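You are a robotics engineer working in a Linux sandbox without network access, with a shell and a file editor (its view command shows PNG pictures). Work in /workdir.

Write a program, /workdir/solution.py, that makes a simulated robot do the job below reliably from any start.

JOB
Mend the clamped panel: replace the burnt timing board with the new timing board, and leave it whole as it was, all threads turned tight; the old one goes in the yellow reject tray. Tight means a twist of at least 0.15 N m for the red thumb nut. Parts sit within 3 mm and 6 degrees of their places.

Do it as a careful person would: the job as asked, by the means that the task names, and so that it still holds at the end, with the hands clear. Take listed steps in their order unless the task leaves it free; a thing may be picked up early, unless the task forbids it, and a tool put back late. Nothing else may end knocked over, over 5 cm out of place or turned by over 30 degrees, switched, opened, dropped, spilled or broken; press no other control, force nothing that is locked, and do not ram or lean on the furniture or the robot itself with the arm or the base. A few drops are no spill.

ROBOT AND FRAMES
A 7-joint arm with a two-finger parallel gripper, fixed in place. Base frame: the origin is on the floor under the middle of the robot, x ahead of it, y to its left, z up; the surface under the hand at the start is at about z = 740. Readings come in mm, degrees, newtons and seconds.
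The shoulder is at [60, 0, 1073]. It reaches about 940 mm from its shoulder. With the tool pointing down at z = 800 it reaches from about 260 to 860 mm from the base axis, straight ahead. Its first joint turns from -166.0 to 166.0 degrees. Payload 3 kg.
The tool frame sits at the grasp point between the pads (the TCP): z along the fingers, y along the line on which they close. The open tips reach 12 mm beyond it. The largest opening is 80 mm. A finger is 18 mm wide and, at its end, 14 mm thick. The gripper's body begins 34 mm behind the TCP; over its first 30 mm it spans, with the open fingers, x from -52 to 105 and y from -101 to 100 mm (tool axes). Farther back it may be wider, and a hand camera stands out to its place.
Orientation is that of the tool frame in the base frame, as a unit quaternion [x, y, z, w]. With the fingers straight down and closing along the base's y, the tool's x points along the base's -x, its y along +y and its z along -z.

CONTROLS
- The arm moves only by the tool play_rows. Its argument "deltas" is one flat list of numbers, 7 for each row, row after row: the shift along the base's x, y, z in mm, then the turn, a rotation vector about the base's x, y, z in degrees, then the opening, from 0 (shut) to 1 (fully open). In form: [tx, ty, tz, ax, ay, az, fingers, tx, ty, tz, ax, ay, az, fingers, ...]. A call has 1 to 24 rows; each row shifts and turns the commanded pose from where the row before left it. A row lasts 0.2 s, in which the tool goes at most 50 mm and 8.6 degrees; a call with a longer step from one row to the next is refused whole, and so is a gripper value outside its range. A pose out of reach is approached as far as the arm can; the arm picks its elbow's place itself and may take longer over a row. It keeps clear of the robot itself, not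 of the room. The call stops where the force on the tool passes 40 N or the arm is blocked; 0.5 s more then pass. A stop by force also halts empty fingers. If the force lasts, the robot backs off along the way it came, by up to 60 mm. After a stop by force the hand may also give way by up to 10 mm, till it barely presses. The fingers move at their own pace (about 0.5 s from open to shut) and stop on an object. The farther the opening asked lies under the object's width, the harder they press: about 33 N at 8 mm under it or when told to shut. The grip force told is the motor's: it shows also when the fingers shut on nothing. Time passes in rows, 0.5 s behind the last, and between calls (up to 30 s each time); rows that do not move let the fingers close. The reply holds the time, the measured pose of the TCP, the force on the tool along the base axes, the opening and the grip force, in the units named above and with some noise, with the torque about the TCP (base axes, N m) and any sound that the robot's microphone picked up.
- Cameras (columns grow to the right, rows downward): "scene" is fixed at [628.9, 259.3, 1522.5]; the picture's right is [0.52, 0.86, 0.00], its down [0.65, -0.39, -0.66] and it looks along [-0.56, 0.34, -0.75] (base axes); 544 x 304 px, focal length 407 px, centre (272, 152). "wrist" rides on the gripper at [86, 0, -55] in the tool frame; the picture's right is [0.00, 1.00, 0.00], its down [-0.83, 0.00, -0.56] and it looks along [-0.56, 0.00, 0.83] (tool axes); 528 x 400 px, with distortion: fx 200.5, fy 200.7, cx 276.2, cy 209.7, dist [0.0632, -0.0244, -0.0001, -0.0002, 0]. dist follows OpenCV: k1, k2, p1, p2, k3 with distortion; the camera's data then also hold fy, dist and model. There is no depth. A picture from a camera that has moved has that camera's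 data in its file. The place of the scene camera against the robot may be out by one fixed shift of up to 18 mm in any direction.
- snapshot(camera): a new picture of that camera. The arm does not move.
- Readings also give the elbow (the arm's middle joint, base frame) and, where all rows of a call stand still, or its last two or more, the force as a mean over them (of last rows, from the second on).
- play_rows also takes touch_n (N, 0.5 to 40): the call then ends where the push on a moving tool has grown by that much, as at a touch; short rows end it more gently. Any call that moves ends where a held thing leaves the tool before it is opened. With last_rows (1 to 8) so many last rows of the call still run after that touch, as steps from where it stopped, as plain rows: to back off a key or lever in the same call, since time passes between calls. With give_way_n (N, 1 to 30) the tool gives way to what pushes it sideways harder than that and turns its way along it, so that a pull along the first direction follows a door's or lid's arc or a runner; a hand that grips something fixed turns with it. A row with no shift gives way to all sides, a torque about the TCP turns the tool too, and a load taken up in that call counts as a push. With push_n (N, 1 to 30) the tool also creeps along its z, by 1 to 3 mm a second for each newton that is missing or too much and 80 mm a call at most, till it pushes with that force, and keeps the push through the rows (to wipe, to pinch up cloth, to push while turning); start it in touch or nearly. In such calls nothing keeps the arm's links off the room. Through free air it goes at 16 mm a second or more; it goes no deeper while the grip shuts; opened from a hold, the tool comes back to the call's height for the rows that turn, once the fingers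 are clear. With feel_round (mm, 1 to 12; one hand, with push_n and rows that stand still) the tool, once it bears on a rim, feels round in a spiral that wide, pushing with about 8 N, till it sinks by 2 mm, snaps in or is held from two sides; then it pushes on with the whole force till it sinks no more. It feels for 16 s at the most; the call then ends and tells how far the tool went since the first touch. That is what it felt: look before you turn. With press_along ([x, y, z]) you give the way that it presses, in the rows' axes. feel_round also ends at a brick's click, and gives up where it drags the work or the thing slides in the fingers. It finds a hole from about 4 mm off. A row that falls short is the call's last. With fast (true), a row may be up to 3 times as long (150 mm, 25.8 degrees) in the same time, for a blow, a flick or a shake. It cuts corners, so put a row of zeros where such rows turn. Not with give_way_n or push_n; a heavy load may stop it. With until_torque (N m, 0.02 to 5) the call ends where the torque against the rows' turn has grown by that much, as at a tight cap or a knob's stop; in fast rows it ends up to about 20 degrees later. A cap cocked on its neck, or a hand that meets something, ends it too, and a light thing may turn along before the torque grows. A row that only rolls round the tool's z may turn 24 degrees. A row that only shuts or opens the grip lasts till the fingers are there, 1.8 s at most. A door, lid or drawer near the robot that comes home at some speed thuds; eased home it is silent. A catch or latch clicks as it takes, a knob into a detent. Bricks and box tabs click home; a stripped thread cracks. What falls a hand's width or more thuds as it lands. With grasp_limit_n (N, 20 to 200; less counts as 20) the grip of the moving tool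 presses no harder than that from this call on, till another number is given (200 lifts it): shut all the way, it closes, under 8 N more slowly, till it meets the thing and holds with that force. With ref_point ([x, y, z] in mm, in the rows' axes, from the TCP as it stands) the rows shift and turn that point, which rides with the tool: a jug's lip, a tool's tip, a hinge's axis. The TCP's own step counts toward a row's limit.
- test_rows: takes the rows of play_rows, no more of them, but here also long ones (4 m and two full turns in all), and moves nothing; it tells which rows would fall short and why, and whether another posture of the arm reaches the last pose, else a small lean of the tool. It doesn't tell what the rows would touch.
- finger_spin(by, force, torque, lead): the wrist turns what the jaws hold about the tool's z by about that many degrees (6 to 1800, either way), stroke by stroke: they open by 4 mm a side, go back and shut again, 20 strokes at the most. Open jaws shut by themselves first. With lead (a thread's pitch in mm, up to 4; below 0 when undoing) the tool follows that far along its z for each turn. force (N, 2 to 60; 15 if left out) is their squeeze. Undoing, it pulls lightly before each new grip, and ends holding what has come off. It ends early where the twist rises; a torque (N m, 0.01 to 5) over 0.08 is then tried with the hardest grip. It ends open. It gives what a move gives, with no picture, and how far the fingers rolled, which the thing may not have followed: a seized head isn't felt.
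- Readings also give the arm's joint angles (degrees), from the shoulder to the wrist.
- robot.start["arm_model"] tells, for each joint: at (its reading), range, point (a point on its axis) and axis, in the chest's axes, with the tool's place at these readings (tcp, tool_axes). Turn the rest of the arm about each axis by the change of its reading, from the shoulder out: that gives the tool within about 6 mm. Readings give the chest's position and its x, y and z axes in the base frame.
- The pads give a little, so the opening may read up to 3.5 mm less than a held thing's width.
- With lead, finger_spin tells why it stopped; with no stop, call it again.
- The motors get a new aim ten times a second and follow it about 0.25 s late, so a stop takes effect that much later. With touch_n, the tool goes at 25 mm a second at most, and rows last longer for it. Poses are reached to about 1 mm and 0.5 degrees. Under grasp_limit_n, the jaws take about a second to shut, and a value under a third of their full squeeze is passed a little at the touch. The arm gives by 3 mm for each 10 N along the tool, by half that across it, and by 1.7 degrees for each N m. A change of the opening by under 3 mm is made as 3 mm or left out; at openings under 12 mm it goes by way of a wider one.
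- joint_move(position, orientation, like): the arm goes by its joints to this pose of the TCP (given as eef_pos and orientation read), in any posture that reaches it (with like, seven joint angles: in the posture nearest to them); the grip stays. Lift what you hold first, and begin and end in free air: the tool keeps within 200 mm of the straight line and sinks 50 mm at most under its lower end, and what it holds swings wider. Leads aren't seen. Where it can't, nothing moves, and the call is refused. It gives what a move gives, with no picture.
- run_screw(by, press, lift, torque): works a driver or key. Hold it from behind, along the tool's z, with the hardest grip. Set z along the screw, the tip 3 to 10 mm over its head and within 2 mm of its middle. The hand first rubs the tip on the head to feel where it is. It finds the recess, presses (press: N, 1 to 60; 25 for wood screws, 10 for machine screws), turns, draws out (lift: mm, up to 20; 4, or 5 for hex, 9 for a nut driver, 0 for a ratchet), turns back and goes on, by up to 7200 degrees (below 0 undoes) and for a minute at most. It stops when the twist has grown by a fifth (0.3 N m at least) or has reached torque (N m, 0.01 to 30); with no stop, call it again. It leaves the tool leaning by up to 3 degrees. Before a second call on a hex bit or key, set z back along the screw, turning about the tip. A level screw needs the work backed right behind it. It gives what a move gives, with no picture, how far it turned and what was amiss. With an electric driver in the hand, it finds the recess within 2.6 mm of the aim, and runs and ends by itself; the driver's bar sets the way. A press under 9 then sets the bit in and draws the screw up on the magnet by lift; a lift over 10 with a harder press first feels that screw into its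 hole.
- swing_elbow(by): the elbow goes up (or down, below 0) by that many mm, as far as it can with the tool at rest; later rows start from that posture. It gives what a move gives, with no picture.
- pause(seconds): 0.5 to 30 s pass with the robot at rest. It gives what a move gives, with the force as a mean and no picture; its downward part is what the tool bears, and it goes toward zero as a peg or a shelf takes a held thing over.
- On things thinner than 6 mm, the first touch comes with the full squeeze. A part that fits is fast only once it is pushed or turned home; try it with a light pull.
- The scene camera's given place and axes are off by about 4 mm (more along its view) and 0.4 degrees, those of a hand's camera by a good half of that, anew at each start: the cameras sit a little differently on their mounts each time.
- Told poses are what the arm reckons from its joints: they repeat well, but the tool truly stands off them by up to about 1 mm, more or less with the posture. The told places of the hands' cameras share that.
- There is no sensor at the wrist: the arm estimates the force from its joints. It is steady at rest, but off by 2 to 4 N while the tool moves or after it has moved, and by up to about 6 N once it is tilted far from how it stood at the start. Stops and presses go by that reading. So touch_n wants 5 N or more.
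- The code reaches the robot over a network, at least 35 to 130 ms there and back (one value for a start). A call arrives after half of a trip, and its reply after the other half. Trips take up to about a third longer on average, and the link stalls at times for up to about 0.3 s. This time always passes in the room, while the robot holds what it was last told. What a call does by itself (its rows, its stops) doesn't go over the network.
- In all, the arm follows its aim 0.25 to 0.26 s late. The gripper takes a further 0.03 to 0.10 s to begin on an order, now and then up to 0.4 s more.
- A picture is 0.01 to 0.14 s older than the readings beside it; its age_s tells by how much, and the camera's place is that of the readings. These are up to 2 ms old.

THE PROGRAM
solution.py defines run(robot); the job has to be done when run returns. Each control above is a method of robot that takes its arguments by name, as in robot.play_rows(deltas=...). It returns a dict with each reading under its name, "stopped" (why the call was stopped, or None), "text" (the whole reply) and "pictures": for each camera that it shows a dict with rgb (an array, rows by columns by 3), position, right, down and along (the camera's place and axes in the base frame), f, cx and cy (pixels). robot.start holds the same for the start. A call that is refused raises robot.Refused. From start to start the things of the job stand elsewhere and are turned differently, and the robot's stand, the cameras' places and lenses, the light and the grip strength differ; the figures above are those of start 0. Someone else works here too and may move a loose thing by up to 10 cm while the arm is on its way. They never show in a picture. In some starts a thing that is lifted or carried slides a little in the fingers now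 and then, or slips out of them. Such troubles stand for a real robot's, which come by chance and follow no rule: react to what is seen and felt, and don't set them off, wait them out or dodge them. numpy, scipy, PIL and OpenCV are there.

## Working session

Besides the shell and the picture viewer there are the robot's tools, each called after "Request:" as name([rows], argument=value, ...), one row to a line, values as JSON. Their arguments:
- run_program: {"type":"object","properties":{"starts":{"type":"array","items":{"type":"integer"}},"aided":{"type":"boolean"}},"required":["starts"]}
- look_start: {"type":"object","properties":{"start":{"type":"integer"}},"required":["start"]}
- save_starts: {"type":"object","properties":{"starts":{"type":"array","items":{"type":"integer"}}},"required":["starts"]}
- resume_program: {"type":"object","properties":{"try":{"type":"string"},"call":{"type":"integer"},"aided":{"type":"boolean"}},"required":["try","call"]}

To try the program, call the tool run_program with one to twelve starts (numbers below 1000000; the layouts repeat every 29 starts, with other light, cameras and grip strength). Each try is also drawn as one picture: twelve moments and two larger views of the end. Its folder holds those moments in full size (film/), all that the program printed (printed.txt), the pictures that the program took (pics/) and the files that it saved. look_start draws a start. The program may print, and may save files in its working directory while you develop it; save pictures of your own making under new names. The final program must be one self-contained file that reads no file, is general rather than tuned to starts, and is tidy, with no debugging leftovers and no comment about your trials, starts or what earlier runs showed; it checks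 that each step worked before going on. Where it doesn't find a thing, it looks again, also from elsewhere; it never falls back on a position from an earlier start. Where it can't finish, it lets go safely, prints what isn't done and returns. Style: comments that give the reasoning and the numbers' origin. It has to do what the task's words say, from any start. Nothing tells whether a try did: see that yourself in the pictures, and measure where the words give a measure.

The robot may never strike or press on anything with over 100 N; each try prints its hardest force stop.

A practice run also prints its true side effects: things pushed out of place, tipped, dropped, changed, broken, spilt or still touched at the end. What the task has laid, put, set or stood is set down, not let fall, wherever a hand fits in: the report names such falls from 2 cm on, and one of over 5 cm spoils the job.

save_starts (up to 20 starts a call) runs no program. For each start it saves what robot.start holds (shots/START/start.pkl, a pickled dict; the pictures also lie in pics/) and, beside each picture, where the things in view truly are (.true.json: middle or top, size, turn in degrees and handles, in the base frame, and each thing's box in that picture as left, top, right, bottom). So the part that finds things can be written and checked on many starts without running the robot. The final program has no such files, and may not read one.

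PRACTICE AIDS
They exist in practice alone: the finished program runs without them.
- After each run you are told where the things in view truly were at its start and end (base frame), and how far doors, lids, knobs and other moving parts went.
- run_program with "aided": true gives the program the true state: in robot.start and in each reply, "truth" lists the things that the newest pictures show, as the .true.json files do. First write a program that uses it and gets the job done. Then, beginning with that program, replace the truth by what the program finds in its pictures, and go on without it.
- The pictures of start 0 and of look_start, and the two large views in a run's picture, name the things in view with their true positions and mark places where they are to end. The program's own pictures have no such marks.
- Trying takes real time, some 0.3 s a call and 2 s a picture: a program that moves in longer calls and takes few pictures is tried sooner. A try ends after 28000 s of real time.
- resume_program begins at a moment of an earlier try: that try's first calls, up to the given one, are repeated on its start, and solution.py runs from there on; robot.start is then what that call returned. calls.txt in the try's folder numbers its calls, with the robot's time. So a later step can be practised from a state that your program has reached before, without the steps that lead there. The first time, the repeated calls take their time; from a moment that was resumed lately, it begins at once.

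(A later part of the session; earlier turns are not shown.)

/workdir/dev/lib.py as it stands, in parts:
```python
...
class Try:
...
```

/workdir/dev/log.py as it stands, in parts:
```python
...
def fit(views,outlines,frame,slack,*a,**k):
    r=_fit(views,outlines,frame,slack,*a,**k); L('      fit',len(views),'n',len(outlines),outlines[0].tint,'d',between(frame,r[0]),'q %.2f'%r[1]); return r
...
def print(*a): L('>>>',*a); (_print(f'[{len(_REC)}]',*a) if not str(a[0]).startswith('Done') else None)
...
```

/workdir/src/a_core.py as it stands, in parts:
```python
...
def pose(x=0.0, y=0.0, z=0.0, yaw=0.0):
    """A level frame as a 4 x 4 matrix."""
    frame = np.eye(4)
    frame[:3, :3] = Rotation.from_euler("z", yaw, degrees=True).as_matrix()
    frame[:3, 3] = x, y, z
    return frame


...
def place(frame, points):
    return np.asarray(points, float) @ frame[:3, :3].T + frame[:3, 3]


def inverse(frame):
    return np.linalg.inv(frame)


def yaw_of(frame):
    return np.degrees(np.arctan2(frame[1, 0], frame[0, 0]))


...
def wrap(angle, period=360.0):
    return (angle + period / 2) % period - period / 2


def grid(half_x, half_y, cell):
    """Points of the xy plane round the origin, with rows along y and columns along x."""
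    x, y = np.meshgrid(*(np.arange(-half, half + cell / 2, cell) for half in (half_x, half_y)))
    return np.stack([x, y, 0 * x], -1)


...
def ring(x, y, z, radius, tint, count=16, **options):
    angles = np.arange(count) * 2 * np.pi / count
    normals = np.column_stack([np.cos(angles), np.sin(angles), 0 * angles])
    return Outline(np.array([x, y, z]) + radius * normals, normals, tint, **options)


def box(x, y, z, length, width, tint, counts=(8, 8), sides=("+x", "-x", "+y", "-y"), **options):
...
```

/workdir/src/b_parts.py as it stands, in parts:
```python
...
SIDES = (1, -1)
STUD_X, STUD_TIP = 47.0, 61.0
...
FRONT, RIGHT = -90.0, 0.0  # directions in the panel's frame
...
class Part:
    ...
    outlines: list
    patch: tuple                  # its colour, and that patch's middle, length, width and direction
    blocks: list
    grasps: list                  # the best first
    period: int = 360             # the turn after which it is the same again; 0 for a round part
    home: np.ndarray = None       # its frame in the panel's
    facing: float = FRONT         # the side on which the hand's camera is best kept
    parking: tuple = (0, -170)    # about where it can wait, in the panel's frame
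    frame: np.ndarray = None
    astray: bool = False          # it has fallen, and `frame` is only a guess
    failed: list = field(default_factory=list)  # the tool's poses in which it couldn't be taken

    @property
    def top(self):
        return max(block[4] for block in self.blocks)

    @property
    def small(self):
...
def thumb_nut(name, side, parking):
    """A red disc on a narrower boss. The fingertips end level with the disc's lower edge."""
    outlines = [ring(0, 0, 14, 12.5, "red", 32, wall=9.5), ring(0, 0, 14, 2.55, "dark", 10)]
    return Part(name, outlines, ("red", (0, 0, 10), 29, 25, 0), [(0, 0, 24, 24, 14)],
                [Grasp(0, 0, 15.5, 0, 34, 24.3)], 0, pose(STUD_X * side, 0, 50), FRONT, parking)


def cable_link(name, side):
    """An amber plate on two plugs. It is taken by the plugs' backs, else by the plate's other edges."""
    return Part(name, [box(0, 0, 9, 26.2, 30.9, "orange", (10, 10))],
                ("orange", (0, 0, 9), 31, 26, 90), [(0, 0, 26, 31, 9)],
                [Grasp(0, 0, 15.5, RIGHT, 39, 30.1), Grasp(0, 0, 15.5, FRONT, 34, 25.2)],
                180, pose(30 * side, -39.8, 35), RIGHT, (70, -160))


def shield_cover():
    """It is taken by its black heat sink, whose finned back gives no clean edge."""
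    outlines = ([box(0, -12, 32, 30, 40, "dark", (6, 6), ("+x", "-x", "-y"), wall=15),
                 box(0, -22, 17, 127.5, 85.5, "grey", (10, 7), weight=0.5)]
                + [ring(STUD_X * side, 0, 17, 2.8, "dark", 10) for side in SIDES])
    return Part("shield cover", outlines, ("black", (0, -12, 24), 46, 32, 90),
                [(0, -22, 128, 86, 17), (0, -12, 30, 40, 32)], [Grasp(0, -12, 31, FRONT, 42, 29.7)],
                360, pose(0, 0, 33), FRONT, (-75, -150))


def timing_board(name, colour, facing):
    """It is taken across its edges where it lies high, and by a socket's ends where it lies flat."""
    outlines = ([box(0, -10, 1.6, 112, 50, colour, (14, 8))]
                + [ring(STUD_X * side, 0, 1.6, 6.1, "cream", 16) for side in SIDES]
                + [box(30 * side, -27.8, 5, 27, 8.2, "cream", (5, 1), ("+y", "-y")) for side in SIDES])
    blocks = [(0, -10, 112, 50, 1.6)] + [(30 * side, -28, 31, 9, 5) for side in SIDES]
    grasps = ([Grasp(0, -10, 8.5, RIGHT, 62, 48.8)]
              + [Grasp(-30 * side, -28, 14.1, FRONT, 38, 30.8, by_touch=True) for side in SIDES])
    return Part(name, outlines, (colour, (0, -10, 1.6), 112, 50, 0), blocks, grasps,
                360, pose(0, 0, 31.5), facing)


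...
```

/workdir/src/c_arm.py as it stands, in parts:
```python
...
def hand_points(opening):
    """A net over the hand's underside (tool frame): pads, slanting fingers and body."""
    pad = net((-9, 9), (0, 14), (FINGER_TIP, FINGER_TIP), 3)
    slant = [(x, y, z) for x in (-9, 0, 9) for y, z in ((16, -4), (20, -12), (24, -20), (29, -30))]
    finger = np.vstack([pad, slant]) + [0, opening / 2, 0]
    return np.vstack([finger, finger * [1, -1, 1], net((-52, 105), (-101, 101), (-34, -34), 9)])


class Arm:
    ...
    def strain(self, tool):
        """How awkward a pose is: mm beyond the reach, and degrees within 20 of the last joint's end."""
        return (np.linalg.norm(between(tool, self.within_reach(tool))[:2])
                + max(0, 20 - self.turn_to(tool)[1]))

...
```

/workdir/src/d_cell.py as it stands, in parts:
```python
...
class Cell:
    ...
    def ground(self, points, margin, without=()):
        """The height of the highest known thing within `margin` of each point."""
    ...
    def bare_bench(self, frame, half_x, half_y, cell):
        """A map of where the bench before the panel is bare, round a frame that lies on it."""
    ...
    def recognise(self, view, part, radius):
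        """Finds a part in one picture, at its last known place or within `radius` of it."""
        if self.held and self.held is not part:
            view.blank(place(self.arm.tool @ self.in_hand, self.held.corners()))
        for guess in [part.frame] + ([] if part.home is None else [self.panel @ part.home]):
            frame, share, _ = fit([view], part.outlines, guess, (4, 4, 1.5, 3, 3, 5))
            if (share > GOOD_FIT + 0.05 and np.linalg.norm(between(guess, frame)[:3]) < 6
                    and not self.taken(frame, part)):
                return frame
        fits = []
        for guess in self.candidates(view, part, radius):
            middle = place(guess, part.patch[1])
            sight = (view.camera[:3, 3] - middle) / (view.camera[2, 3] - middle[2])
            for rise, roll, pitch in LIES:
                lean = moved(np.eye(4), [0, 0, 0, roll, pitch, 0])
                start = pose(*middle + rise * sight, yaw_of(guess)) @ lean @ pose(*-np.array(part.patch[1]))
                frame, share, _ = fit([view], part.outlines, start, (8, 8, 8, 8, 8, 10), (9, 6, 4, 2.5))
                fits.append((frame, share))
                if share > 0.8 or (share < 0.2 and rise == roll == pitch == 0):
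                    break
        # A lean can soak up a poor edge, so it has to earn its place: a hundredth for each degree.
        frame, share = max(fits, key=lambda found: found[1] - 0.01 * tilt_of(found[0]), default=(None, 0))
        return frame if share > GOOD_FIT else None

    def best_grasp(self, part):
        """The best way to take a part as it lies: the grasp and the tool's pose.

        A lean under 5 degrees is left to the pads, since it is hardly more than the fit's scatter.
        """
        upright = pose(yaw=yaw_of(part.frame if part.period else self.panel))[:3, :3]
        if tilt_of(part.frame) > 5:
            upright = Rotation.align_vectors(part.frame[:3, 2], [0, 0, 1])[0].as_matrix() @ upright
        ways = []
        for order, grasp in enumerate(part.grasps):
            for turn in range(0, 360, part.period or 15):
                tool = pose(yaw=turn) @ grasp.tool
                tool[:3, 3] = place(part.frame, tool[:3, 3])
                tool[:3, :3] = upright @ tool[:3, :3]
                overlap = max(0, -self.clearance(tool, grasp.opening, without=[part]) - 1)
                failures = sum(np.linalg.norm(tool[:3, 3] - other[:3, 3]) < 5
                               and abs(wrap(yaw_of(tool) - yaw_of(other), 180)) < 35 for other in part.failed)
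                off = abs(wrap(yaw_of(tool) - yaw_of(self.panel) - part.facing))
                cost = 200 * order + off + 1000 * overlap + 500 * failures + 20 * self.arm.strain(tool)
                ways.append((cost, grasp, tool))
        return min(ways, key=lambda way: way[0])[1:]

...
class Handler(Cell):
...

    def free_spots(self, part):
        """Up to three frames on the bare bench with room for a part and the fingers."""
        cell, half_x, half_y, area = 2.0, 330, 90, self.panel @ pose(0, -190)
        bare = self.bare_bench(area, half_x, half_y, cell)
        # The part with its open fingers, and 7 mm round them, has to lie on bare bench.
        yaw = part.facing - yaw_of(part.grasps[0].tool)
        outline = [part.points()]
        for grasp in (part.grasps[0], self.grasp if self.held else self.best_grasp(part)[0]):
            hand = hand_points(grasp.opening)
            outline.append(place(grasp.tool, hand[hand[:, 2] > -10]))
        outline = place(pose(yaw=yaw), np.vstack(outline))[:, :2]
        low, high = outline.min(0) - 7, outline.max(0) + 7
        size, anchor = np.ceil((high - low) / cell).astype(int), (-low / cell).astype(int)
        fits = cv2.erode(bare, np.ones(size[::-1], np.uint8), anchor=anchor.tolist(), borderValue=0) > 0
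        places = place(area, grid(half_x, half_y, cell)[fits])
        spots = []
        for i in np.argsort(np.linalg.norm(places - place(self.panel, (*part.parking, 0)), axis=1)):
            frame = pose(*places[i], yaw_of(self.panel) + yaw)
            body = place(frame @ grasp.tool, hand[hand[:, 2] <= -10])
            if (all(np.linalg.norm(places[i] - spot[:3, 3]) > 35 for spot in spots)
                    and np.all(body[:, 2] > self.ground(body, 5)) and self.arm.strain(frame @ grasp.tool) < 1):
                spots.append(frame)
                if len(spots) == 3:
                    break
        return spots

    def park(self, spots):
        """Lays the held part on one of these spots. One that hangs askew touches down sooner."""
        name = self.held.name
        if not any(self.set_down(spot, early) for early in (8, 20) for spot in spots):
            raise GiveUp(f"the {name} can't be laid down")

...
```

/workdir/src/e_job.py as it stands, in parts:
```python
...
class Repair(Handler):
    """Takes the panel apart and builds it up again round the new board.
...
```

```bash
cd /workdir && cat src/e_job.py; cat dev/mk.sh; cat dev/log.py
```

```text
# ---------------------------------------------------------------- the job

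PITCH = 0.8     # mm a turn, of the studs' thread
STROKE = 90.0   # degrees; farther round, a finger would meet the heat sink
LEAD_IN = 5.0   # mm over its seat, where a nut rests on the thread's start
THREAD = 24     # strokes from there to the seat
TIGHT = 0.3     # N m: twice what is asked, since the torque reading scatters by 0.1
POSTURE = (0.5, 0.5, 0.3, 0.05, 0.05, 0.15)  # how far the panel seems to move with the arm's posture


class Repair(Handler):
    """Takes the panel apart and builds it up again round the new board.

    Each step starts from where the parts were last seen, so it can be begun again after a mishap.
    """

    def __init__(self, robot):
        self.nuts = [thumb_nut("right thumb nut", 1, (20, -135)), thumb_nut("left thumb nut", -1, (20, -215))]
        self.links = [cable_link("right cable link", 1), cable_link("left cable link", -1)]
        self.cover, self.tray = shield_cover(), reject_tray()
        self.old_board = timing_board("burnt timing board", "green", FRONT)
        self.new_board = timing_board("new timing board", "blue", RIGHT)
        super().__init__(robot, self.nuts + self.links + [self.cover, self.tray, self.old_board, self.new_board])

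    def steps(self):
        return ([("find the panel and the parts", self.take_stock)]
                + [(f"take off the {nut.name}", partial(self.remove_nut, nut)) for nut in self.nuts]
                + [(f"take off the {part.name}", partial(self.remove, part)) for part in [self.cover] + self.links]
                + [("lay the burnt board in the reject tray", self.reject_board),
                   ("fit the new timing board", self.fit_board)]
                + [(f"plug in the {link.name}", partial(self.fit_link, link)) for link in self.links[::-1]]
                + [("put the shield cover on", self.fit_cover)]
                + [(f"tighten the {nut.name}", partial(self.fit_nut, nut)) for nut in self.nuts[::-1]])

    def take_stock(self):
        outlines = PANEL_OUTLINES + [ring(STUD_X * side, 0, 64, 12.5, "red", 24, wall=None) for side in SIDES]
        view = self.find_panel(outlines)
        for part in self.nuts + [self.cover]:
            part.frame = self.panel @ part.home
        self.survey(outlines, view)
        for part in self.nuts + self.links + [self.cover, self.old_board]:
            part.frame = self.panel @ part.home
        self.discover(self.new_board, 18)  # it lies on a rest that high
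        self.discover(self.tray, 0)

    def discover(self, part, height):
        """Looks for a part on the bench round the panel."""
        for x, y in ((170, -140), (300, -140), (-170, -140), (0, -200), (-300, -140)):
            view = self.look_from(self.over(x, y, 210))
            part.frame = self.panel @ pose(x, y + 60, height)
            part.frame = self.recognise(view, part, 280)
            if part.frame is not None:
                return
        raise GiveUp(f"the {part.name} wasn't found")

    def off_home(self, part):
        return part.apart(part.frame, self.panel @ part.home)

    # ------------------------------------------------------------ turning a nut

    def on_stud(self, nut):
        x, y, z = place(inverse(self.panel @ nut.home), nut.frame[:3, 3])
        return np.hypot(x, y) < 2.5 and z < LEAD_IN + 3 and tilt_of(nut.frame) < 8

    def reach_for(self, nut, way):
        """Sets the open fingers round a nut on its stud, for a stroke (way 1 undoes, -1 does up)."""
        arm, grasp = self.arm, nut.grasps[0]
        rise = np.clip(nut.frame[2, 3] - (self.panel @ nut.home)[2, 3], 0, LEAD_IN)
        tool = self.panel @ nut.home @ pose(0, 0, rise, -way * STROKE / 2) @ grasp.tool
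        arm.opening = grasp.opening
        self.travel(lifted(tool, 20))
        arm.settle(lifted(tool, 20))
        if arm.feel(tool) > 2.5:
            raise Mishap("the fingers came down on something")
        self.held, self.grasp, self.in_hand = nut, grasp, inverse(grasp.tool)

    def stroke(self, way, rows=4, **options):
        """Shuts on the nut and turns it, following its thread. Tells whether the turn was stopped."""
        arm = self.arm
        arm.held_width = None
        row = np.array([0, 0, PITCH / 360, 0, 0, 1]) * way * STROKE / rows
        stopped = arm.play([STILL] + [row] * rows, [0] * (rows + 1), **options)
        if abs(arm.width - self.grasp.width) > 3:
            raise Mishap("the nut isn't between the fingers")
        return stopped

    def stroke_back(self, way):
        """Opens and rolls the hand back to the start of a stroke."""
        turn = wrap(yaw_of(self.panel) - way * STROKE / 2 - yaw_of(self.arm.aim))
        self.arm.play([STILL] + [[0, 0, 0, 0, 0, turn / 4]] * 4, [self.grasp.opening] * 5)

    def comes_loose(self):
        """A light pull: 3 mm up make 10 N at the most, and a nut on its thread doesn't follow."""
        arm = self.arm
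        height = arm.tool[2, 3]
        arm.play([[0, 0, 1.5, 0, 0, 0]] * 2 + [STILL] * 2)
        if arm.tool[2, 3] - height > 1.8:
            return True
        arm.shift(-3)
        return False

    # ------------------------------------------------------------ taking apart

    def remove(self, part):
        if not self.on_bench(part):
            spots = self.room_for(part)
            self.fetch(part, self.locate(part))
            self.park(spots)

    def remove_nut(self, nut):
        if not self.on_stud(nut):
            return self.remove(nut)
        spots = self.room_for(nut)
        self.reach_for(nut, 1)
        for count in range(2 * THREAD):
            self.stroke(1)
            if count % 4 == 0 and self.comes_loose():
                break
            self.stroke_back(1)
        else:
            self.let_go()
            raise GiveUp(f"the {nut.name} doesn't come off")
        nut.frame = self.arm.tool @ self.in_hand
        self.close_on(nut, self.grasp)
        self.draw_off()
        self.park(spots)

    def in_tray(self):
        local = place(inverse(self.tray.frame) @ self.old_board.frame, self.old_board.corners())
        return bool(np.all(abs(local[:, :2]) < (56, 78)) and local[:, 2].max() < 20)

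    def tray_spot(self):
        """Where the held board is laid: lengthwise in the tray's middle, if the arm reaches that."""
        floor = pose(*self.tray.frame[:2, 3], self.panel[2, 3] + 4, yaw_of(self.tray.frame))
        options = []
        for aside, turn in itertools.product((0, -15, 15), (90, 270)):
            spot = floor @ pose(aside, 0, 0, turn) @ pose(0, 10)
            tool = self.tool_for(spot)
            off = abs(wrap(yaw_of(tool) - yaw_of(self.panel) + 20))
            options.append((self.arm.strain(tool) + 0.2 * abs(aside) + 0.01 * off, spot))
        return min(options, key=lambda option: option[0])[1]

    def reject_board(self):
        board, tray = self.old_board, self.tray
        self.locate(tray)
        if self.in_tray():
            return
        self.fetch(board, self.locate(board))
        for attempt in range(5):
            self.travel(self.raised(self.tool_for(self.tray_spot())))
            # The tray is loose too, so it is looked at once more from over it.
            before, frame = tray.frame, self.recognise(self.check_hold()[0], tray, 140)
            if frame is None:
                self.locate(tray)
            else:
                tray.frame = frame
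            if tray.apart(before, tray.frame) < 10 and self.set_down(self.tray_spot(), 8 + 2 * attempt):
                break
        else:
            raise Mishap("the burnt board doesn't go into the tray")
        self.locate(board)
        if not self.in_tray():
            raise Mishap("the burnt board doesn't lie in the tray")

    # ------------------------------------------------------------ building up

    def line_up(self, home, height):
        """Holds the part that high over its place. The part and the panel are taken from one and
        the same picture, so that the arm's own errors drop out. Gives the tool's pose at home."""
        part = self.held
        self.travel(lifted(self.tool_for(self.panel @ home), height))
        view, doubt = self.check_hold()
        if doubt > 1.2:  # the fit scatters by 0.4 mm
            raise Mishap(f"the {part.name} has slid in the fingers")
        view.blank(place(view.tool @ self.in_hand, part.corners()))
        return self.tool_for(fit([view], PANEL_OUTLINES, self.panel, POSTURE, (4, 2.5))[0] @ home)

    def insert(self, home, height, spread, goes_in):
        """Tries the held part at its place, and then `spread` mm off it all round."""
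        arm = self.arm
        ring_of_tries = [spread * np.exp(1j * np.radians(angle)) for angle in (0, 180, 60, 240, 120, 300)]
        for offset in [0j] + ring_of_tries:
            tool = moved(self.line_up(home, height), [offset.real, offset.imag, 0, 0, 0, 0])
            arm.settle(lifted(tool, height))
            if goes_in(tool):
                return
            arm.shift(tool[2, 3] + height - arm.aim[2, 3], 4)
        raise Mishap(f"the {self.held.name} doesn't go in")

    def sinks(self, depth):
        """The test for a part that goes over the studs: it comes within `depth` of its place."""
        return lambda tool: self.arm.feel(tool, 5) < depth

    def snaps(self, tool):
        """The test for a link: it snaps into its sockets under a straight push."""
        arm = self.arm
        arm.sounds = ""
        if arm.feel(tool, 3, 1.5) < 4 and "snap" not in arm.sounds:
            arm.play([[0, 0, -0.5, 0, 0, 0]] * 24, touch_n=22)
        return "snap" in arm.sounds

    def confirm(self, part, tolerance):
        """Looks whether a part that was just let go sits in its place."""
        part.frame = self.panel @ part.home
        self.locate(part)
        if self.off_home(part) > tolerance:
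            raise Mishap(f"the {part.name} doesn't sit in its place")

    def fit_board(self):
        board = self.new_board
        view = self.locate(board)
        if self.off_home(board) > 2.2:
            self.fetch(board, view)
            # A finger on its edge meets the strip 5 mm early; from there it slides down the studs.
            self.insert(board.home, 35, 1.3, self.sinks(8))
            self.let_go(self.grasp.width + 9)
            self.confirm(board, 2.2)

    def fit_link(self, link):
        self.fetch(link, self.locate(link))
        self.insert(link.home, 8, 1.0, self.snaps)
        self.let_go()
        self.confirm(link, 2.2)

    def fit_cover(self):
        """Till the nuts press it down, the cover leans by 3 degrees: 4 mm at its front edge."""
        cover = self.cover
        view = self.locate(cover)
        if self.off_home(cover) > 5:
            self.fetch(cover, view)
            self.insert(cover.home, 33, 1.3, self.sinks(4))
            self.let_go()
            self.confirm(cover, 5)

    def fit_nut(self, nut):
        arm = self.arm
        view = self.locate(nut)
        if self.on_stud(nut):
            self.reach_for(nut, -1)
        else:
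            self.fetch(nut, view)
            self.insert(nut.home @ pose(0, 0, LEAD_IN, STROKE / 2), 12, 1.3, self.sinks(2.5))
            arm.shift(-1.0)  # a light press lets the thread take
        for count in range(2 * THREAD):
            # The last turn is slower, since a stop takes effect late. A stop counts only if the
            # next, still slower stroke meets it too.
            if self.stroke(-1, 4 if count < THREAD - 3 else 8, until_torque=TIGHT):
                self.stroke_back(-1)
                if self.stroke(-1, 12, until_torque=TIGHT):
                    break
            self.stroke_back(-1)
        else:
            raise Mishap(f"the {nut.name} doesn't get tight")
        self.let_go()
        nut.frame = self.panel @ nut.home
        if count < THREAD - 5:
            self.remove_nut(nut)
            raise Mishap(f"the {nut.name} jammed short of its seat")

    # ------------------------------------------------------------ the whole

    def recover(self):
        """After a mishap: lays down what is still held, or gets clear and finds what was lost."""
        arm, part = self.arm, self.held
        if part and arm.held_width and arm.width > 0.5 * arm.held_width:
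            self.park(self.free_spots(part) or [part.frame])  # else back where it was taken from
            return
        if part:
            frame = arm.tool @ self.in_hand
            self.held, part.astray = None, True
            height = np.median(self.ground(place(frame, part.points()), 10, [part]))
            part.frame = pose(*frame[:2, 3], height, yaw_of(frame))
        arm.held_width = None
        if arm.opening == 0 and arm.width > 1.5:
            arm.fingers(arm.width + 10)
        arm.shift(50, 10)
        arm.opening = 40
        for part in self.parts:
            if part.astray:
                self.locate(part)

    def attempt(self, name, step):
        for count in range(7):
            try:
                if count:
                    self.recover()
                return step()
            except Mishap as mishap:
                print(f"While trying to {name}: {mishap}.")
        raise GiveUp("it went wrong seven times")

    def let_go_safely(self):
        """Lowers what is still held till it bears on something, opens, and rises."""
        arm = self.arm
        arm.held_width = None
        if self.held and arm.width > 1.5:
            arm.feel(self.over(0, 0, FINGER_TIP))
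        arm.fingers(arm.width + 10)
        arm.shift(60, 10)

    def carry_out(self):
        steps = self.steps()
        try:
            while steps:
                self.attempt(*steps[0])
                print("Done:", steps.pop(0)[0])
            self.arm.shift(120, 40)
        except (GiveUp, self.robot.Refused) as reason:
            self.let_go_safely()
            print(f"Stopped: {reason}. Not done: " + "; ".join(name for name, _ in steps) + ".")


def run(robot):
    Repair(robot).carry_out()
#!/bin/bash
# mk.sh [trydir upto]  -> dev build ; mk.sh final -> clean build
cd /workdir
if [ "$1" = final ]; then cat src/*.py > solution.py; else
cat src/*.py dev/log.py > solution.py
[ -n "$1" ] && echo "REPLAY=('/workdir/runs/$1',$2)" >> solution.py
fi
python -m pyflakes solution.py 2>/dev/null | grep -v redefinition; python -c "import ast;ast.parse(open('/workdir/solution.py').read())"


# ================= development layer =================
import pickle, json, traceback, os
np.set_printoptions(precision=2,suppress=True,linewidth=200)
_L=[]; _REC=[]; _VIEWS={}
def L(*a): _L.append(f"[{len(_REC)} {max([r[2].get('time',0) for r in _REC[-3:]] or [0]):.0f}s] "+' '.join(str(x) for x in a))
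def _f(F): return np.r_[F[:3,3],yaw_of(F),tilt_of(F)]
class _Rec:
    def __init__(s,robot,replay=None,upto=0):
        s.r=robot; s.old=[]; s.dir=replay
        if replay:
            d=pickle.load(open(replay+'/rec.pkl','rb')); s.old=d['rec'][:upto]; s.start=d['start']
        else: s.start=robot.start
        s.Refused=robot.Refused
    def __getattr__(s,name):
        def call(**k):
            n=len(_REC)
            if n<len(s.old):
                nm,_,r=s.old[n]
                assert nm==name,(n,nm,name)
                r=dict(r); 
                if r.get('pictures'):
                    r['pictures']={c:dict(p,rgb=cv2.imdecode(p['png'],1)) for c,p in r['pictures'].items()}
            else: r=getattr(s.r,name)(**k)
            q=dict(r); q['pictures']={c:dict({a:b for a,b in p.items() if a!='rgb'},png=p['png'] if 'png' in p else cv2.imencode('.png',np.ascontiguousarray(p['rgb']))[1]) for c,p in (r.get('pictures') or {}).items()}
            _REC.append((name,k,q))
            if name=='play_rows':
                h=[x for x in r['text'].split('\n') if x.startswith('heard')]
                o={a:b for a,b in k.items() if a!='deltas'}
                if (r['stopped'] and not ('as much as was asked' in r['stopped'] and k.get('touch_n')==TOUCH)) or h or 'out of reach' in r['text']: L('   .',o,'p',r['eef_pos'],'F',r['ft_force'],'Tz',r['wrist_torque'][2],'w',r['grip_width'],(r['stopped'] or '')[:70],h,'OUT OF REACH' if 'out of reach' in r['text'] else '')
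            return r
        return call
def _truth(part):
    key={'nut':'red thumb nut','link':'amber cable link','cover':'shield cover'}.get(part.name.split()[-1],part.name)
    for nm,k,r in _REC[::-1]:
        if nm=='snapshot':
            c=place(part.frame if part is not _CELL[0].held else _CELL[0].arm.tool@_CELL[0].in_hand,(part.blocks[0][0],part.blocks[0][1],part.top/2))
            T=[t for t in r.get('truth') or [] if key in t['name'] and 'centre' in t]
            if not T: return ''
            t=min(T,key=lambda t:np.linalg.norm(c-t['centre'])); return f"| est-true {c-t['centre']} true yaw {t['yaw']} tilt {t.get('tilt')}"
_CELL=[None]
def _wrap(cls,name,after):
    f=getattr(cls,name)
    def g(self,*a,**k):
        r=f(self,*a,**k); after(self,r,*a,**k); return r
    setattr(cls,name,g)
_fit=fit
def fit(views,outlines,frame,slack,*a,**k):
    r=_fit(views,outlines,frame,slack,*a,**k); L('      fit',len(views),'n',len(outlines),outlines[0].tint,'d',between(frame,r[0]),'q %.2f'%r[1]); return r
def _look(s,v): _VIEWS[len(_REC)]=dict(mount=s.mount.copy(),told=v.told,tool=s.arm.tool,w=s.arm.width,panel=s.panel,parts={p.name:(p.frame if p is not s.held or s.in_hand is None else s.arm.tool@s.in_hand) for p in s.parts},held=s.held and s.held.name)
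_wrap(Cell,'look',_look)
def _th(s):
    key={'nut':'red thumb nut','link':'amber cable link','cover':'shield cover'}.get(s.held.name.split()[-1],s.held.name)
    T=[t for t in _REC[-1][2].get('truth') or [] if key in t['name'] and 'centre' in t]
    if not T: return ''
    t=min(T,key=lambda t:np.linalg.norm(s.arm.tool[:3,3]-t['centre']))
    return f"TRUE in hand {place(inverse(s.arm.tool),t['centre']).round(1)} yaw {wrap(t['yaw']-yaw_of(s.arm.tool)):.0f} tilt {t.get('tilt')}"
def _h(F): return np.r_[F[:3,3],wrap(yaw_of(F)),tilt_of(F)].round(1)
_wrap(Cell,'survey',lambda s,r,*a: L('survey panel',_f(s.panel),'mount',s.mount))
_wrap(Cell,'locate',lambda s,r,p: L('located',p.name,_f(inverse(s.panel)@p.frame),_truth(p)))
_wrap(Handler,'close_on',lambda s,r,p,g: L('holds',p.name,'g',p.grasps.index(g),'w',s.arm.width,'in',s.in_hand[:3,3].round(1),'sight',_h(s.sight),_th(s)))
_wrap(Handler,'check_hold',lambda s,r: L('hold check',s.held.name,'doubt %.1f'%r[1],'sight',_h(s.sight),_th(s)))
_wrap(Repair,'line_up',lambda s,r,*a: L('lined up; tool home',_f(r)))
_wrap(Arm,'feel',lambda s,r,*a: L('   feel short %.1f'%r,'p',s.tool[:3,3],'F',s.reply['ft_force']))
_wrap(Handler,'free_spots',lambda s,r,p: L('spots',p.name,[np.round((inverse(s.panel)@x)[:2,3]).tolist() for x in r]))
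_print=print
def print(*a): L('>>>',*a); (_print(f'[{len(_REC)}]',*a) if not str(a[0]).startswith('Done') else None)
_wrap(Arm,'take_posture',lambda s,r,h: L('posture',r,s.reply['eef_pos'],s.reply['joint angles'],s.reply['elbow'],s.reply['stopped']))
_wrap(Arm,'settle',lambda s,r,t: L('   settled',(between(s.tool,t).reshape(2,3)@t[:3,:3]).ravel().round(1),'j3',s.reply['joint angles'][2]))
_ins=Repair.insert
def _scan(s,home,height,spread,goes_in):
    arm=s.arm; nm=s.held.name; out=[]
    tool=s.line_up(home,height); ax=tool[:3,:3]
    h={'nut':8,'link':7,'cover':31,'board':32}[nm.split()[-1]]
    for u in (0,1):
        for d in (-2.4,-1.6,-.8,0,.8,1.6,2.4):
            T=moved(tool,np.r_[ax[:,u]*d,0,0,0]); arm.settle(lifted(T,h)); e=(arm.tool[:3,3]-tool[:3,3])@ax
            short=arm.feel(lifted(T,max(0,h-12)),0 if h>12 else 2,2)+max(0,h-12)
            out.append('(%.1f %.1f):%.0f'%(e[0],e[1],short)); arm.shift(tool[2,3]+h-arm.aim[2,3],4)
        out.append('|')
    L('SCAN',nm,' '.join(out)); arm.shift(4)
    return _ins(s,home,height,spread,goes_in)
SCAN=False
Repair.insert=lambda *a: (_scan if SCAN else _ins)(*a)
REPLAY=None
def run(robot):
    rec=_Rec(robot,*REPLAY) if REPLAY else _Rec(robot)
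    try:
        job=Repair(rec); _CELL[0]=job; job.carry_out(); _print('end')
    except Exception:
        L(traceback.format_exc()); _print(traceback.format_exc()[-900:])
    finally:
        open('log.txt','w').write('\n'.join(_L)+'\n')
        pickle.dump(dict(start=rec.start,rec=_REC,views=_VIEWS),open('rec.pkl','wb'))
```

```bash
cd /workdir && cat dev/bare.py; cat dev/lib.py; cat dev/bench.py; cat dev/lg; ls runs | tail -15; python dev/bare.py 027_start42 027_start15 027_start16 027_start32
```

```text
exec(open('/workdir/dev/lib.py').read())
import sys,types
out=[]
for name in sys.argv[1:]:
    name,_,n=name.partition(':'); t=Try(name); n=int(n) if n else max(t.views); v=t.view(n); d=t.views[n]
    job=Repair(types.SimpleNamespace(start=t.start)); job.panel=d['panel']
    for p in job.parts: p.frame=d['parts'][p.name]
    job.look_from=lambda *a: v
    area=job.panel@pose(0,-190); bare=job.bare_bench(area,330,90,2.0)
    rgb,seen=v.from_above(area,330,110,1.0); rgb=(rgb*1.3).clip(0,255)*(0.3+0.7*seen[...,None])
    m=np.zeros(seen.shape,np.uint8); m[20:201]=cv2.resize(bare.astype(np.uint8),(661,181),interpolation=0)
    cv2.drawContours(rgb,cv2.findContours(m,cv2.RETR_LIST,cv2.CHAIN_APPROX_NONE)[0],-1,(0,255,0),1)
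    out.append(rgb[::-1,:,::-1])
while len(out)%2: out.append(out[0]*0)
cv2.imwrite('/workdir/pics/m.png',np.vstack([np.hstack(out[i:i+2]) for i in range(0,len(out),2)]))
import sys,pickle,json,glob
sys.path.insert(0,'/workdir/dev')
from PIL import Image
for f in sorted(glob.glob('/workdir/src/*.py')): exec(compile(open(f).read(),f,'exec'))
def ld(f):
    if f.endswith('.pkl'): return pickle.load(open(f,'rb'))
    d=json.load(open(f[:-4]+'.json')); d['rgb']=np.array(Image.open(f).convert('RGB')); return d
TC=np.eye(4); 
_a=np.radians(34.1)
TC[:3]=np.column_stack([[0,1,0],[-np.cos(_a),0,-np.sin(_a)],[-np.sin(_a),0,np.cos(_a)],[86,0,-55]])
def mkview(f,mount=np.zeros(6),w=80):
    d=ld(f); c=camera_of(d); return View(d,c,mount,c@inverse(TC),w)
def draw(v,items,sc=2,crop=None,label=''):
    im=cv2.resize((255*(v.rgb/255)**0.75).astype(np.uint8),None,fx=sc,fy=sc,interpolation=cv2.INTER_CUBIC)
    cs,_=cv2.findContours(cv2.resize(1-v.clear,None,fx=sc,fy=sc,interpolation=0),cv2.RETR_LIST,cv2.CHAIN_APPROX_SIMPLE); cv2.drawContours(im,cs,-1,(255,255,0),1)
    for outl,fr in items:
        eye=place(inverse(fr),v.camera[:3,3])
        for o in outl:
            p=o.points.copy(); fa=np.sum((eye-p)*o.normals,1)>0
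            if o.wall: p[fa,2]-=o.wall
            if o.wall is None: p=p[~fa]
            for u in v.project(place(fr,p)).clip(-99,3000): cv2.circle(im,tuple(np.round(((u+.5)*sc-.5)*16).astype(int).tolist()),14,(0,255,0),-1,cv2.LINE_AA,4)
    if crop: im=np.ascontiguousarray(im[int(crop[1]*sc):int(crop[3]*sc),int(crop[0]*sc):int(crop[2]*sc)])
    cv2.putText(im,label,(4,14),0,0.5,(255,255,255),1)
    return im
from geo import save
np.set_printoptions(precision=2,suppress=True,linewidth=200)
class Try:
    def __init__(s,name):
        d=pickle.load(open(f'/workdir/runs/{name}/rec.pkl','rb')); s.rec=d['rec']; s.views=d['views']; s.start=d['start']
    def view(s,n,mount=None):
        p=s.rec[n-1][2]['pictures']['wrist']; m=s.views[n]
        return View(dict(p,rgb=cv2.imdecode(p['png'],1)),m.get('told',camera_of(p)),m['mount'] if mount is None else mount,m['tool'],m['w'])
    def truth(s,n): return s.rec[n-1][2].get('truth')
    def between(s,a,b): return [n for n in s.views if a<=n<=b]
exec(open('/workdir/dev/lib.py').read())
import re,os
# gather 'located' and in-hand views with truth
def key(n): return {'nut':'red thumb nut','link':'amber cable link','cover':'shield cover'}.get(n.split()[-1],n)
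def gather():
    S=[]
    for d in sorted(glob.glob('/workdir/runs/0[12][67]_*/log.txt')):
        name=d.split('/')[-2]
        if name.startswith('026'): continue
        t=Try(name); g=None
        for line in open(d):
            m=re.match(r'\[(\d+) \d+s\] (located|holds|hold check) (.*?) (\[|g (\d)|doubt)',line)
            if not m: continue
            n=int(m[1]); kind=m[2]; part=m[3]
            if m[5]: g=int(m[5])
            if n not in t.views or not t.truth(n): continue
            V=t.views[n]; fr=V['parts'][part]
            T=[x for x in t.truth(n) if key(part) in x['name'] and 'centre' in x]
            if not T or fr is None: continue
            x=min(T,key=lambda x:np.linalg.norm(fr[:3,3]-x['centre']))
            S.append(dict(run=name,n=n,kind=kind,part=part,g=g,pic=t.rec[n-1][2]['pictures']['wrist'],V=V,true=x))
    pickle.dump(S,open('/workdir/dev/bench.pkl','wb')); return S
def view_of(s):
    p=s['pic']; m=s['V']; return View(dict(p,rgb=cv2.imdecode(p['png'],1)),m.get('told',camera_of(p)),m['mount'],m['tool'],m['w'])
S=pickle.load(open('/workdir/dev/bench.pkl','rb')) if os.path.exists('/workdir/dev/bench.pkl') else gather()
def true_frame(s,mid):
    x=s['true']; return pose(*x['centre'],x['yaw'])@pose(*-np.array(mid))
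def offsets(L,groups,reach=3.5):
    """per group: normal and z offset, split by facing"""
    for name,og in groups.items():
        R={True:[],False:[]}
        for v,fr,colour in L:
            o=og(colour); P,ac,edge,w,_=find_edges(v,[o],fr,reach)
            if not len(P): continue
            idx=[np.argmin(np.linalg.norm(o.points[:,:2]-p[:2],axis=1)) for p in P]; N=o.normals[idx]
            f=lambda Q: np.sum(v.project(place(fr,Q))*ac,1)
            fa=np.sum((place(inverse(fr),v.camera[:3,3])-P)*N,1)>0
            rows=np.column_stack([f(P+N)-f(P),f(P+[0,0,1])-f(P),edge-f(P)])
            for k in R: R[k]+=list(rows[fa==k])
        out=[]
        for k in (False,True):
            A=np.array(R[k])
            if len(A)<20: out.append('-'); continue
            w=np.ones(len(A))
            for _ in range(6):
                x=np.linalg.solve((A[:,:2].T*w)@A[:,:2]+np.diag([.1,3]),(A[:,:2].T*w)@A[:,2]); r=A[:,:2]@x-A[:,2]; w=1/(1+(r/.8)**2)
            out.append('n %.2f z %.2f mad %.2f (%d, slope %.2f±%.2f)'%(*x,np.median(abs(r)),len(A),np.mean(A[:,1]/A[:,0]),np.std(A[:,1]/A[:,0])))
        print(name,'| away',out[0],'| facing',out[1])
#!/bin/bash
# lg try [from-regex]
if [ -n "$2" ]; then sed -n "/$2/,\$p" /workdir/runs/$1/log.txt; else cat /workdir/runs/$1/log.txt; fi | grep -v "      fit" | sed 's/  */ /g; s/stopped in row//; s/the commanded pose.*\[\]//; s/\[ /[/g' | cut -c1-${W:-170}
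025_start6
026_start13
026_start6
027_start11
027_start12
027_start15
027_start16
027_start17
027_start19
027_start29
027_start31
027_start32
027_start35
027_start42
027_start8[ WARN:0@0.550] global loadsave.cpp:1063 imwrite_ Unsupported depth image for selected encoder is fallbacked to CV_8U.
```

View /workdir/pics/m.png

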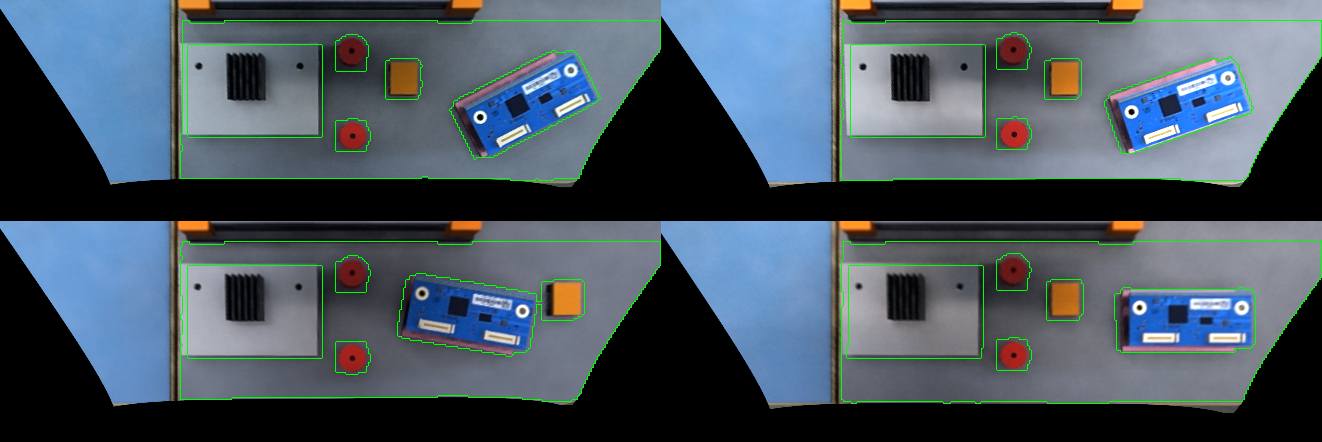

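View /workdir/start0/pics/000_scene.png

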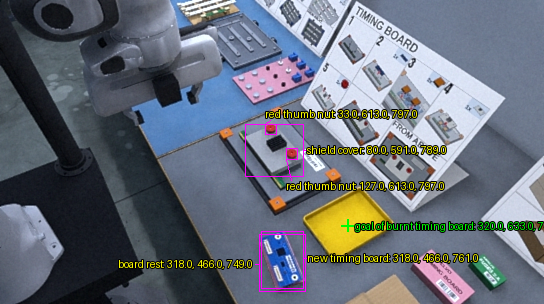

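```bash
cd /workdir && cp -r src /tmp/src_027 && python - <<'EOF'
import re
def sub(f,a,b,n=1):
    s=open(f).read(); assert s.count(a)>=1,(f,a); open(f,'w').write(s.replace(a,b) if n==0 else s.replace(a,b,n))
b='src/b_parts.py'; d='src/d_cell.py'; e='src/e_job.py'
sub(b,'''    outlines = ([box(0, -10, 1.6, 112, 50, colour, (14, 8))]
                + [ring(STUD_X * side, 0, 1.6, 6.1, "cream", 16) for side in SIDES]
                + [box(30 * side, -27.8, 5, 27, 8.2, "cream", (5, 1), ("+y", "-y")) for side in SIDES])''',
'''    outlines = ([box(0, -9.9, 1.8, 111.7, 50.1, colour, (14, 8))]
                + [ring(STUD_X * side, 0, 1.7, 6.1, "cream", 16) for side in SIDES]
                + [box(30 * side, -28, 4.5, 27, 8.2, "cream", (5, 1), ("+y", "-y"), weight=0.3)
                   for side in SIDES])''')
sub(b,'def cable_link(name, side):','def cable_link(name, side, parking):')
sub(b,'RIGHT, (70, -160))','RIGHT, parking)')
sub(b,'FRONT, (-75, -150))','FRONT, (-74, -170))')
sub(b,'''    frame: np.ndarray = None
''','''    rest: np.ndarray = None       # its frame on a rest of its own, if it has one
    frame: np.ndarray = None
''')
sub(e,'''        self.nuts = [thumb_nut("right thumb nut", 1, (20, -135)), thumb_nut("left thumb nut", -1, (20, -215))]
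        self.links = [cable_link("right cable link", 1), cable_link("left cable link", -1)]
''','''        # The parts go back in the reverse order, so each may wait where the fingers were for those before.
        self.nuts = [thumb_nut("right thumb nut", 1, (-35, -126)), thumb_nut("left thumb nut", -1, (-100, -126))]
        self.links = [cable_link("right cable link", 1, (18, -165)), cable_link("left cable link", -1, (58, -165))]
''')
s=open(d).read()
i=s.index('    def free_spots'); j=s.index('    def park(')
s=s[:i]+'''    def free_spots(self, part):
        """Up to three frames on the bare bench with room for a part and the fingers."""
        cell, half_x, half_y, area = 2.0, 330, 90, self.panel @ pose(0, -190)
        bare = self.bare_bench(area, half_x, half_y, cell)
        grasp = self.grasp if self.held else self.best_grasp(part)[0]
        hand = hand_points(grasp.opening)
        fingers, body = (place(grasp.tool, hand[which]) for which in (hand[:, 2] > -10, hand[:, 2] <= -10))
        spots = []
        for facing in sorted((FRONT, RIGHT), key=lambda side: side != part.facing):
            # The part with the open fingers, and 7 mm round them, has to lie on bare bench.
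            turn = pose(yaw=facing - yaw_of(grasp.tool))
            outline = place(turn, np.vstack([part.points(), fingers]))[:, :2]
            low, high = outline.min(0) - 7, outline.max(0) + 7
            size, anchor = np.ceil((high - low) / cell).astype(int), (-low / cell).astype(int)
            fits = cv2.erode(bare, np.ones(size[::-1], np.uint8), anchor=anchor.tolist(), borderValue=0)
            places = grid(half_x, half_y, cell)[fits > 0]
            wish = place(inverse(area) @ self.panel, (*part.parking, 0))
            for x, y, _ in places[np.argsort(np.linalg.norm(places - wish, axis=1))]:
                frame = area @ pose(x, y) @ turn
                if any(np.linalg.norm(frame[:3, 3] - spot[:3, 3]) < 35 for spot in spots):
                    continue
                points = place(frame, body)
                if np.all(points[:, 2] > self.ground(points, 5)) and self.arm.strain(frame @ grasp.tool) < 1:
                    spots.append(frame)
                    if len(spots) == 3:
                        return spots
        return spots

'''+s[j:]
open(d,'w').write(s)
sub(d,'''                off = abs(wrap(yaw_of(tool) - yaw_of(self.panel) - part.facing))
''','''                facing = yaw_of(tool) - yaw_of(self.panel)
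                off = abs(wrap(facing - part.facing)) + 0.3 * abs(wrap(facing - FRONT))
''')
sub(d,'frame, share, _ = fit([view], part.outlines, guess, (4, 4, 1.5, 3, 3, 5))','frame, share, _ = fit([view], part.outlines, guess, (4, 4, 1.5, 0.7, 0.7, 5))')
EOF
cat > dev/park.py <<'EOF'
exec(open('/workdir/dev/lib.py').read())
import types,time
t=Try('027_start42'); d=t.views[max(t.views)]
rng=np.random.default_rng(0); bad=0; use={}
N=120
for k in range(N):
    job=Repair(types.SimpleNamespace(start=t.start)); job.panel=d['panel']; job.arm.strain=lambda tool:0
    for p in job.parts: p.frame=job.panel@p.home if p.home is not None else job.panel@pose(240,20)
    b=(rng.uniform(100,300),rng.uniform(-205,-110),18,rng.uniform(-35,35)); job.new_board.frame=job.panel@pose(*b)
    def bare(frame,hx,hy,cell):
        P=place(frame,grid(hx,hy,cell)); x,y,_=np.moveaxis(place(inverse(job.panel),P),-1,0)
        ok=(x>-148)&(y>-257)&(x<250+(y+257)*0.6)&(job.ground(P.reshape(-1,3),3).reshape(x.shape)<=job.panel[2,3])
        q=place(inverse(job.new_board.frame),P); ok&=~((abs(q[...,0]+3)<64)&(abs(q[...,1]+10)<33))
        return ok.astype(np.uint8)
    job.bare_bench=bare; out=[]
    for p in job.nuts+[job.cover]+job.links:
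        s=job.free_spots(p)
        if not s: bad+=1; print('none',p.name,np.round(b),out); break
        p.frame=s[0]; F=inverse(job.panel)@s[0]; out.append((int(F[0,3]),int(F[1,3]),round(yaw_of(F))))
    if k<14: print(np.round(b),out)
print(bad,'of',N)
EOF
time python dev/park.py
```

```text
[ 227. -179.   18.  -32.] [(-36, -125, -90), (-99, -125, -90), (-74, -169, 0), (18, -165, 0), (58, -165, 0)]
[ 103. -128.   18.   29.] [(-34, -126, -90), (-99, -125, -90), (-74, -169, 0), (14, -165, 0), (134, -213, 0)]
[ 221. -136.   18.    3.] [(-36, -125, -90), (-99, -125, -90), (-74, -169, 0), (18, -165, 0), (58, -165, 0)]
[ 287. -127.   18.  -35.] [(-36, -125, -90), (-99, -125, -90), (-74, -169, 0), (18, -165, 0), (58, -165, 0)]
[ 271. -202.   18.   16.] [(-34, -126, -90), (-99, -125, -90), (-74, -169, 0), (18, -165, 0), (58, -165, 0)]
[ 135. -123.   18.    3.] [(-34, -126, -90), (-99, -125, -90), (-74, -169, 0), (18, -165, 0), (58, -211, 0)]
[ 160. -165.   18.  -33.] [(-36, -125, -90), (-99, -125, -90), (-74, -169, 0), (18, -165, 0), (58, -165, 0)]
[ 125. -141.   18.   10.] [(-34, -126, -90), (-99, -125, -90), (-74, -169, 0), (18, -165, 0), (214, -163, 0)]
[ 223. -169.   18.   35.] [(-34, -126, -90), (-99, -125, -90), (-74, -169, 0), (18, -165, 0), (58, -165, 0)]
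[ 296. -140.   18.   11.] [(-36, -125, -90), (-99, -125, -90), (-74, -169, 0), (18, -165, 0), (58, -165, 0)]
[ 238. -168.   18.  -26.] [(-34, -126, -90), (-99, -125, -90), (-74, -169, 0), (18, -165, 0), (58, -165, 0)]
[ 244. -155.   18.  -13.] [(-34, -126, -90), (-99, -125, -90), (-74, -169, 0), (18, -165, 0), (58, -165, 0)]
[ 197. -120.   18.   30.] [(-36, -125, -90), (-99, -125, -90), (-74, -169, 0), (18, -165, 0), (58, -165, 0)]
[ 172. -151.   18.  -12.] [(-34, -126, -90), (-99, -125, -90), (-74, -169, 0), (18, -165, 0), (58, -165, 0)]
0 of 120
real	0m36.190s
user	0m35.119s
sys	0m1.196s
```

```bash
cd /workdir && grep -h ">>> While\|>>> Stopped" runs/01[6-9]_*/log.txt runs/02*/log.txt /dev/null | sed 's/^\[[0-9]* [0-9]*s\] >>> //' | sort | uniq -c | sort -rn | head -30; ls runs/027_start42; cat runs/027_start42/calls.txt | head -3
```

```text
     42 While trying to find the panel and the parts: the arm didn't get there.
      7 While trying to tighten the left thumb nut: the left thumb nut has slid in the fingers.
      5 While trying to tighten the right thumb nut: the right thumb nut has slid in the fingers.
      4 While trying to plug in the right cable link: the right cable link has slid in the fingers.
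      4 Stopped: there is no room to lay the left cable link down. Not done: take off the left cable link; lay the burnt board in the reject tray; fit the new timing board; plug in the left cable link; plug in the right cable link; put the shield cover on; tighten the left thumb nut; tighten the right thumb nut.
      4 Stopped: it went wrong seven times. Not done: find the panel and the parts; take off the right thumb nut; take off the left thumb nut; take off the shield cover; take off the right cable link; take off the left cable link; lay the burnt board in the reject tray; fit the new timing board; plug in the left cable link; plug in the right cable link; put the shield cover on; tighten the left thumb nut; tighten the right thumb nut.
      3 While trying to tighten the left thumb nut: the left thumb nut has moved.
      2 While trying to tighten the left thumb nut: the part is stuck.
      2 While trying to tighten the left thumb nut: the left thumb nut doesn't sit in its place.
      2 While trying to put the shield cover on: it slipped out of the fingers.
      2 While trying to plug in the right cable link: the right cable link doesn't go in.
      2 While trying to plug in the left cable link: the left cable link has slid in the fingers.
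      2 While trying to fit the new timing board: the new timing board doesn't sit in its place.
      2 Stopped: it went wrong seven times. Not done: tighten the left thumb nut; tighten the right thumb nut.
      2 Stopped: it went wrong seven times. Not done: find the panel and the parts.
      2 Stopped: it found no way there; nothing moved. Not done: find the panel and the parts.
      1 While trying to tighten the left thumb nut: the fingers came down on something.
      1 While trying to tighten the left thumb nut: it slipped out of the fingers.
      1 While trying to fit the new timing board: the new timing board doesn't go in.
      1 While trying to fit the new timing board: it slipped out of the fingers.
      1 Stopped: the new timing board can't be laid down. Not done: fit the new timing board; plug in the left cable link; plug in the right cable link; put the shield cover on; tighten the left thumb nut; tighten the right thumb nut.
calls.txt
film
film.png
log.txt
pics
printed.txt
rec.pkl
solution.py
1 1.5 s play_rows
2 3.4 s joint_move
3 5.3 s joint_move
```

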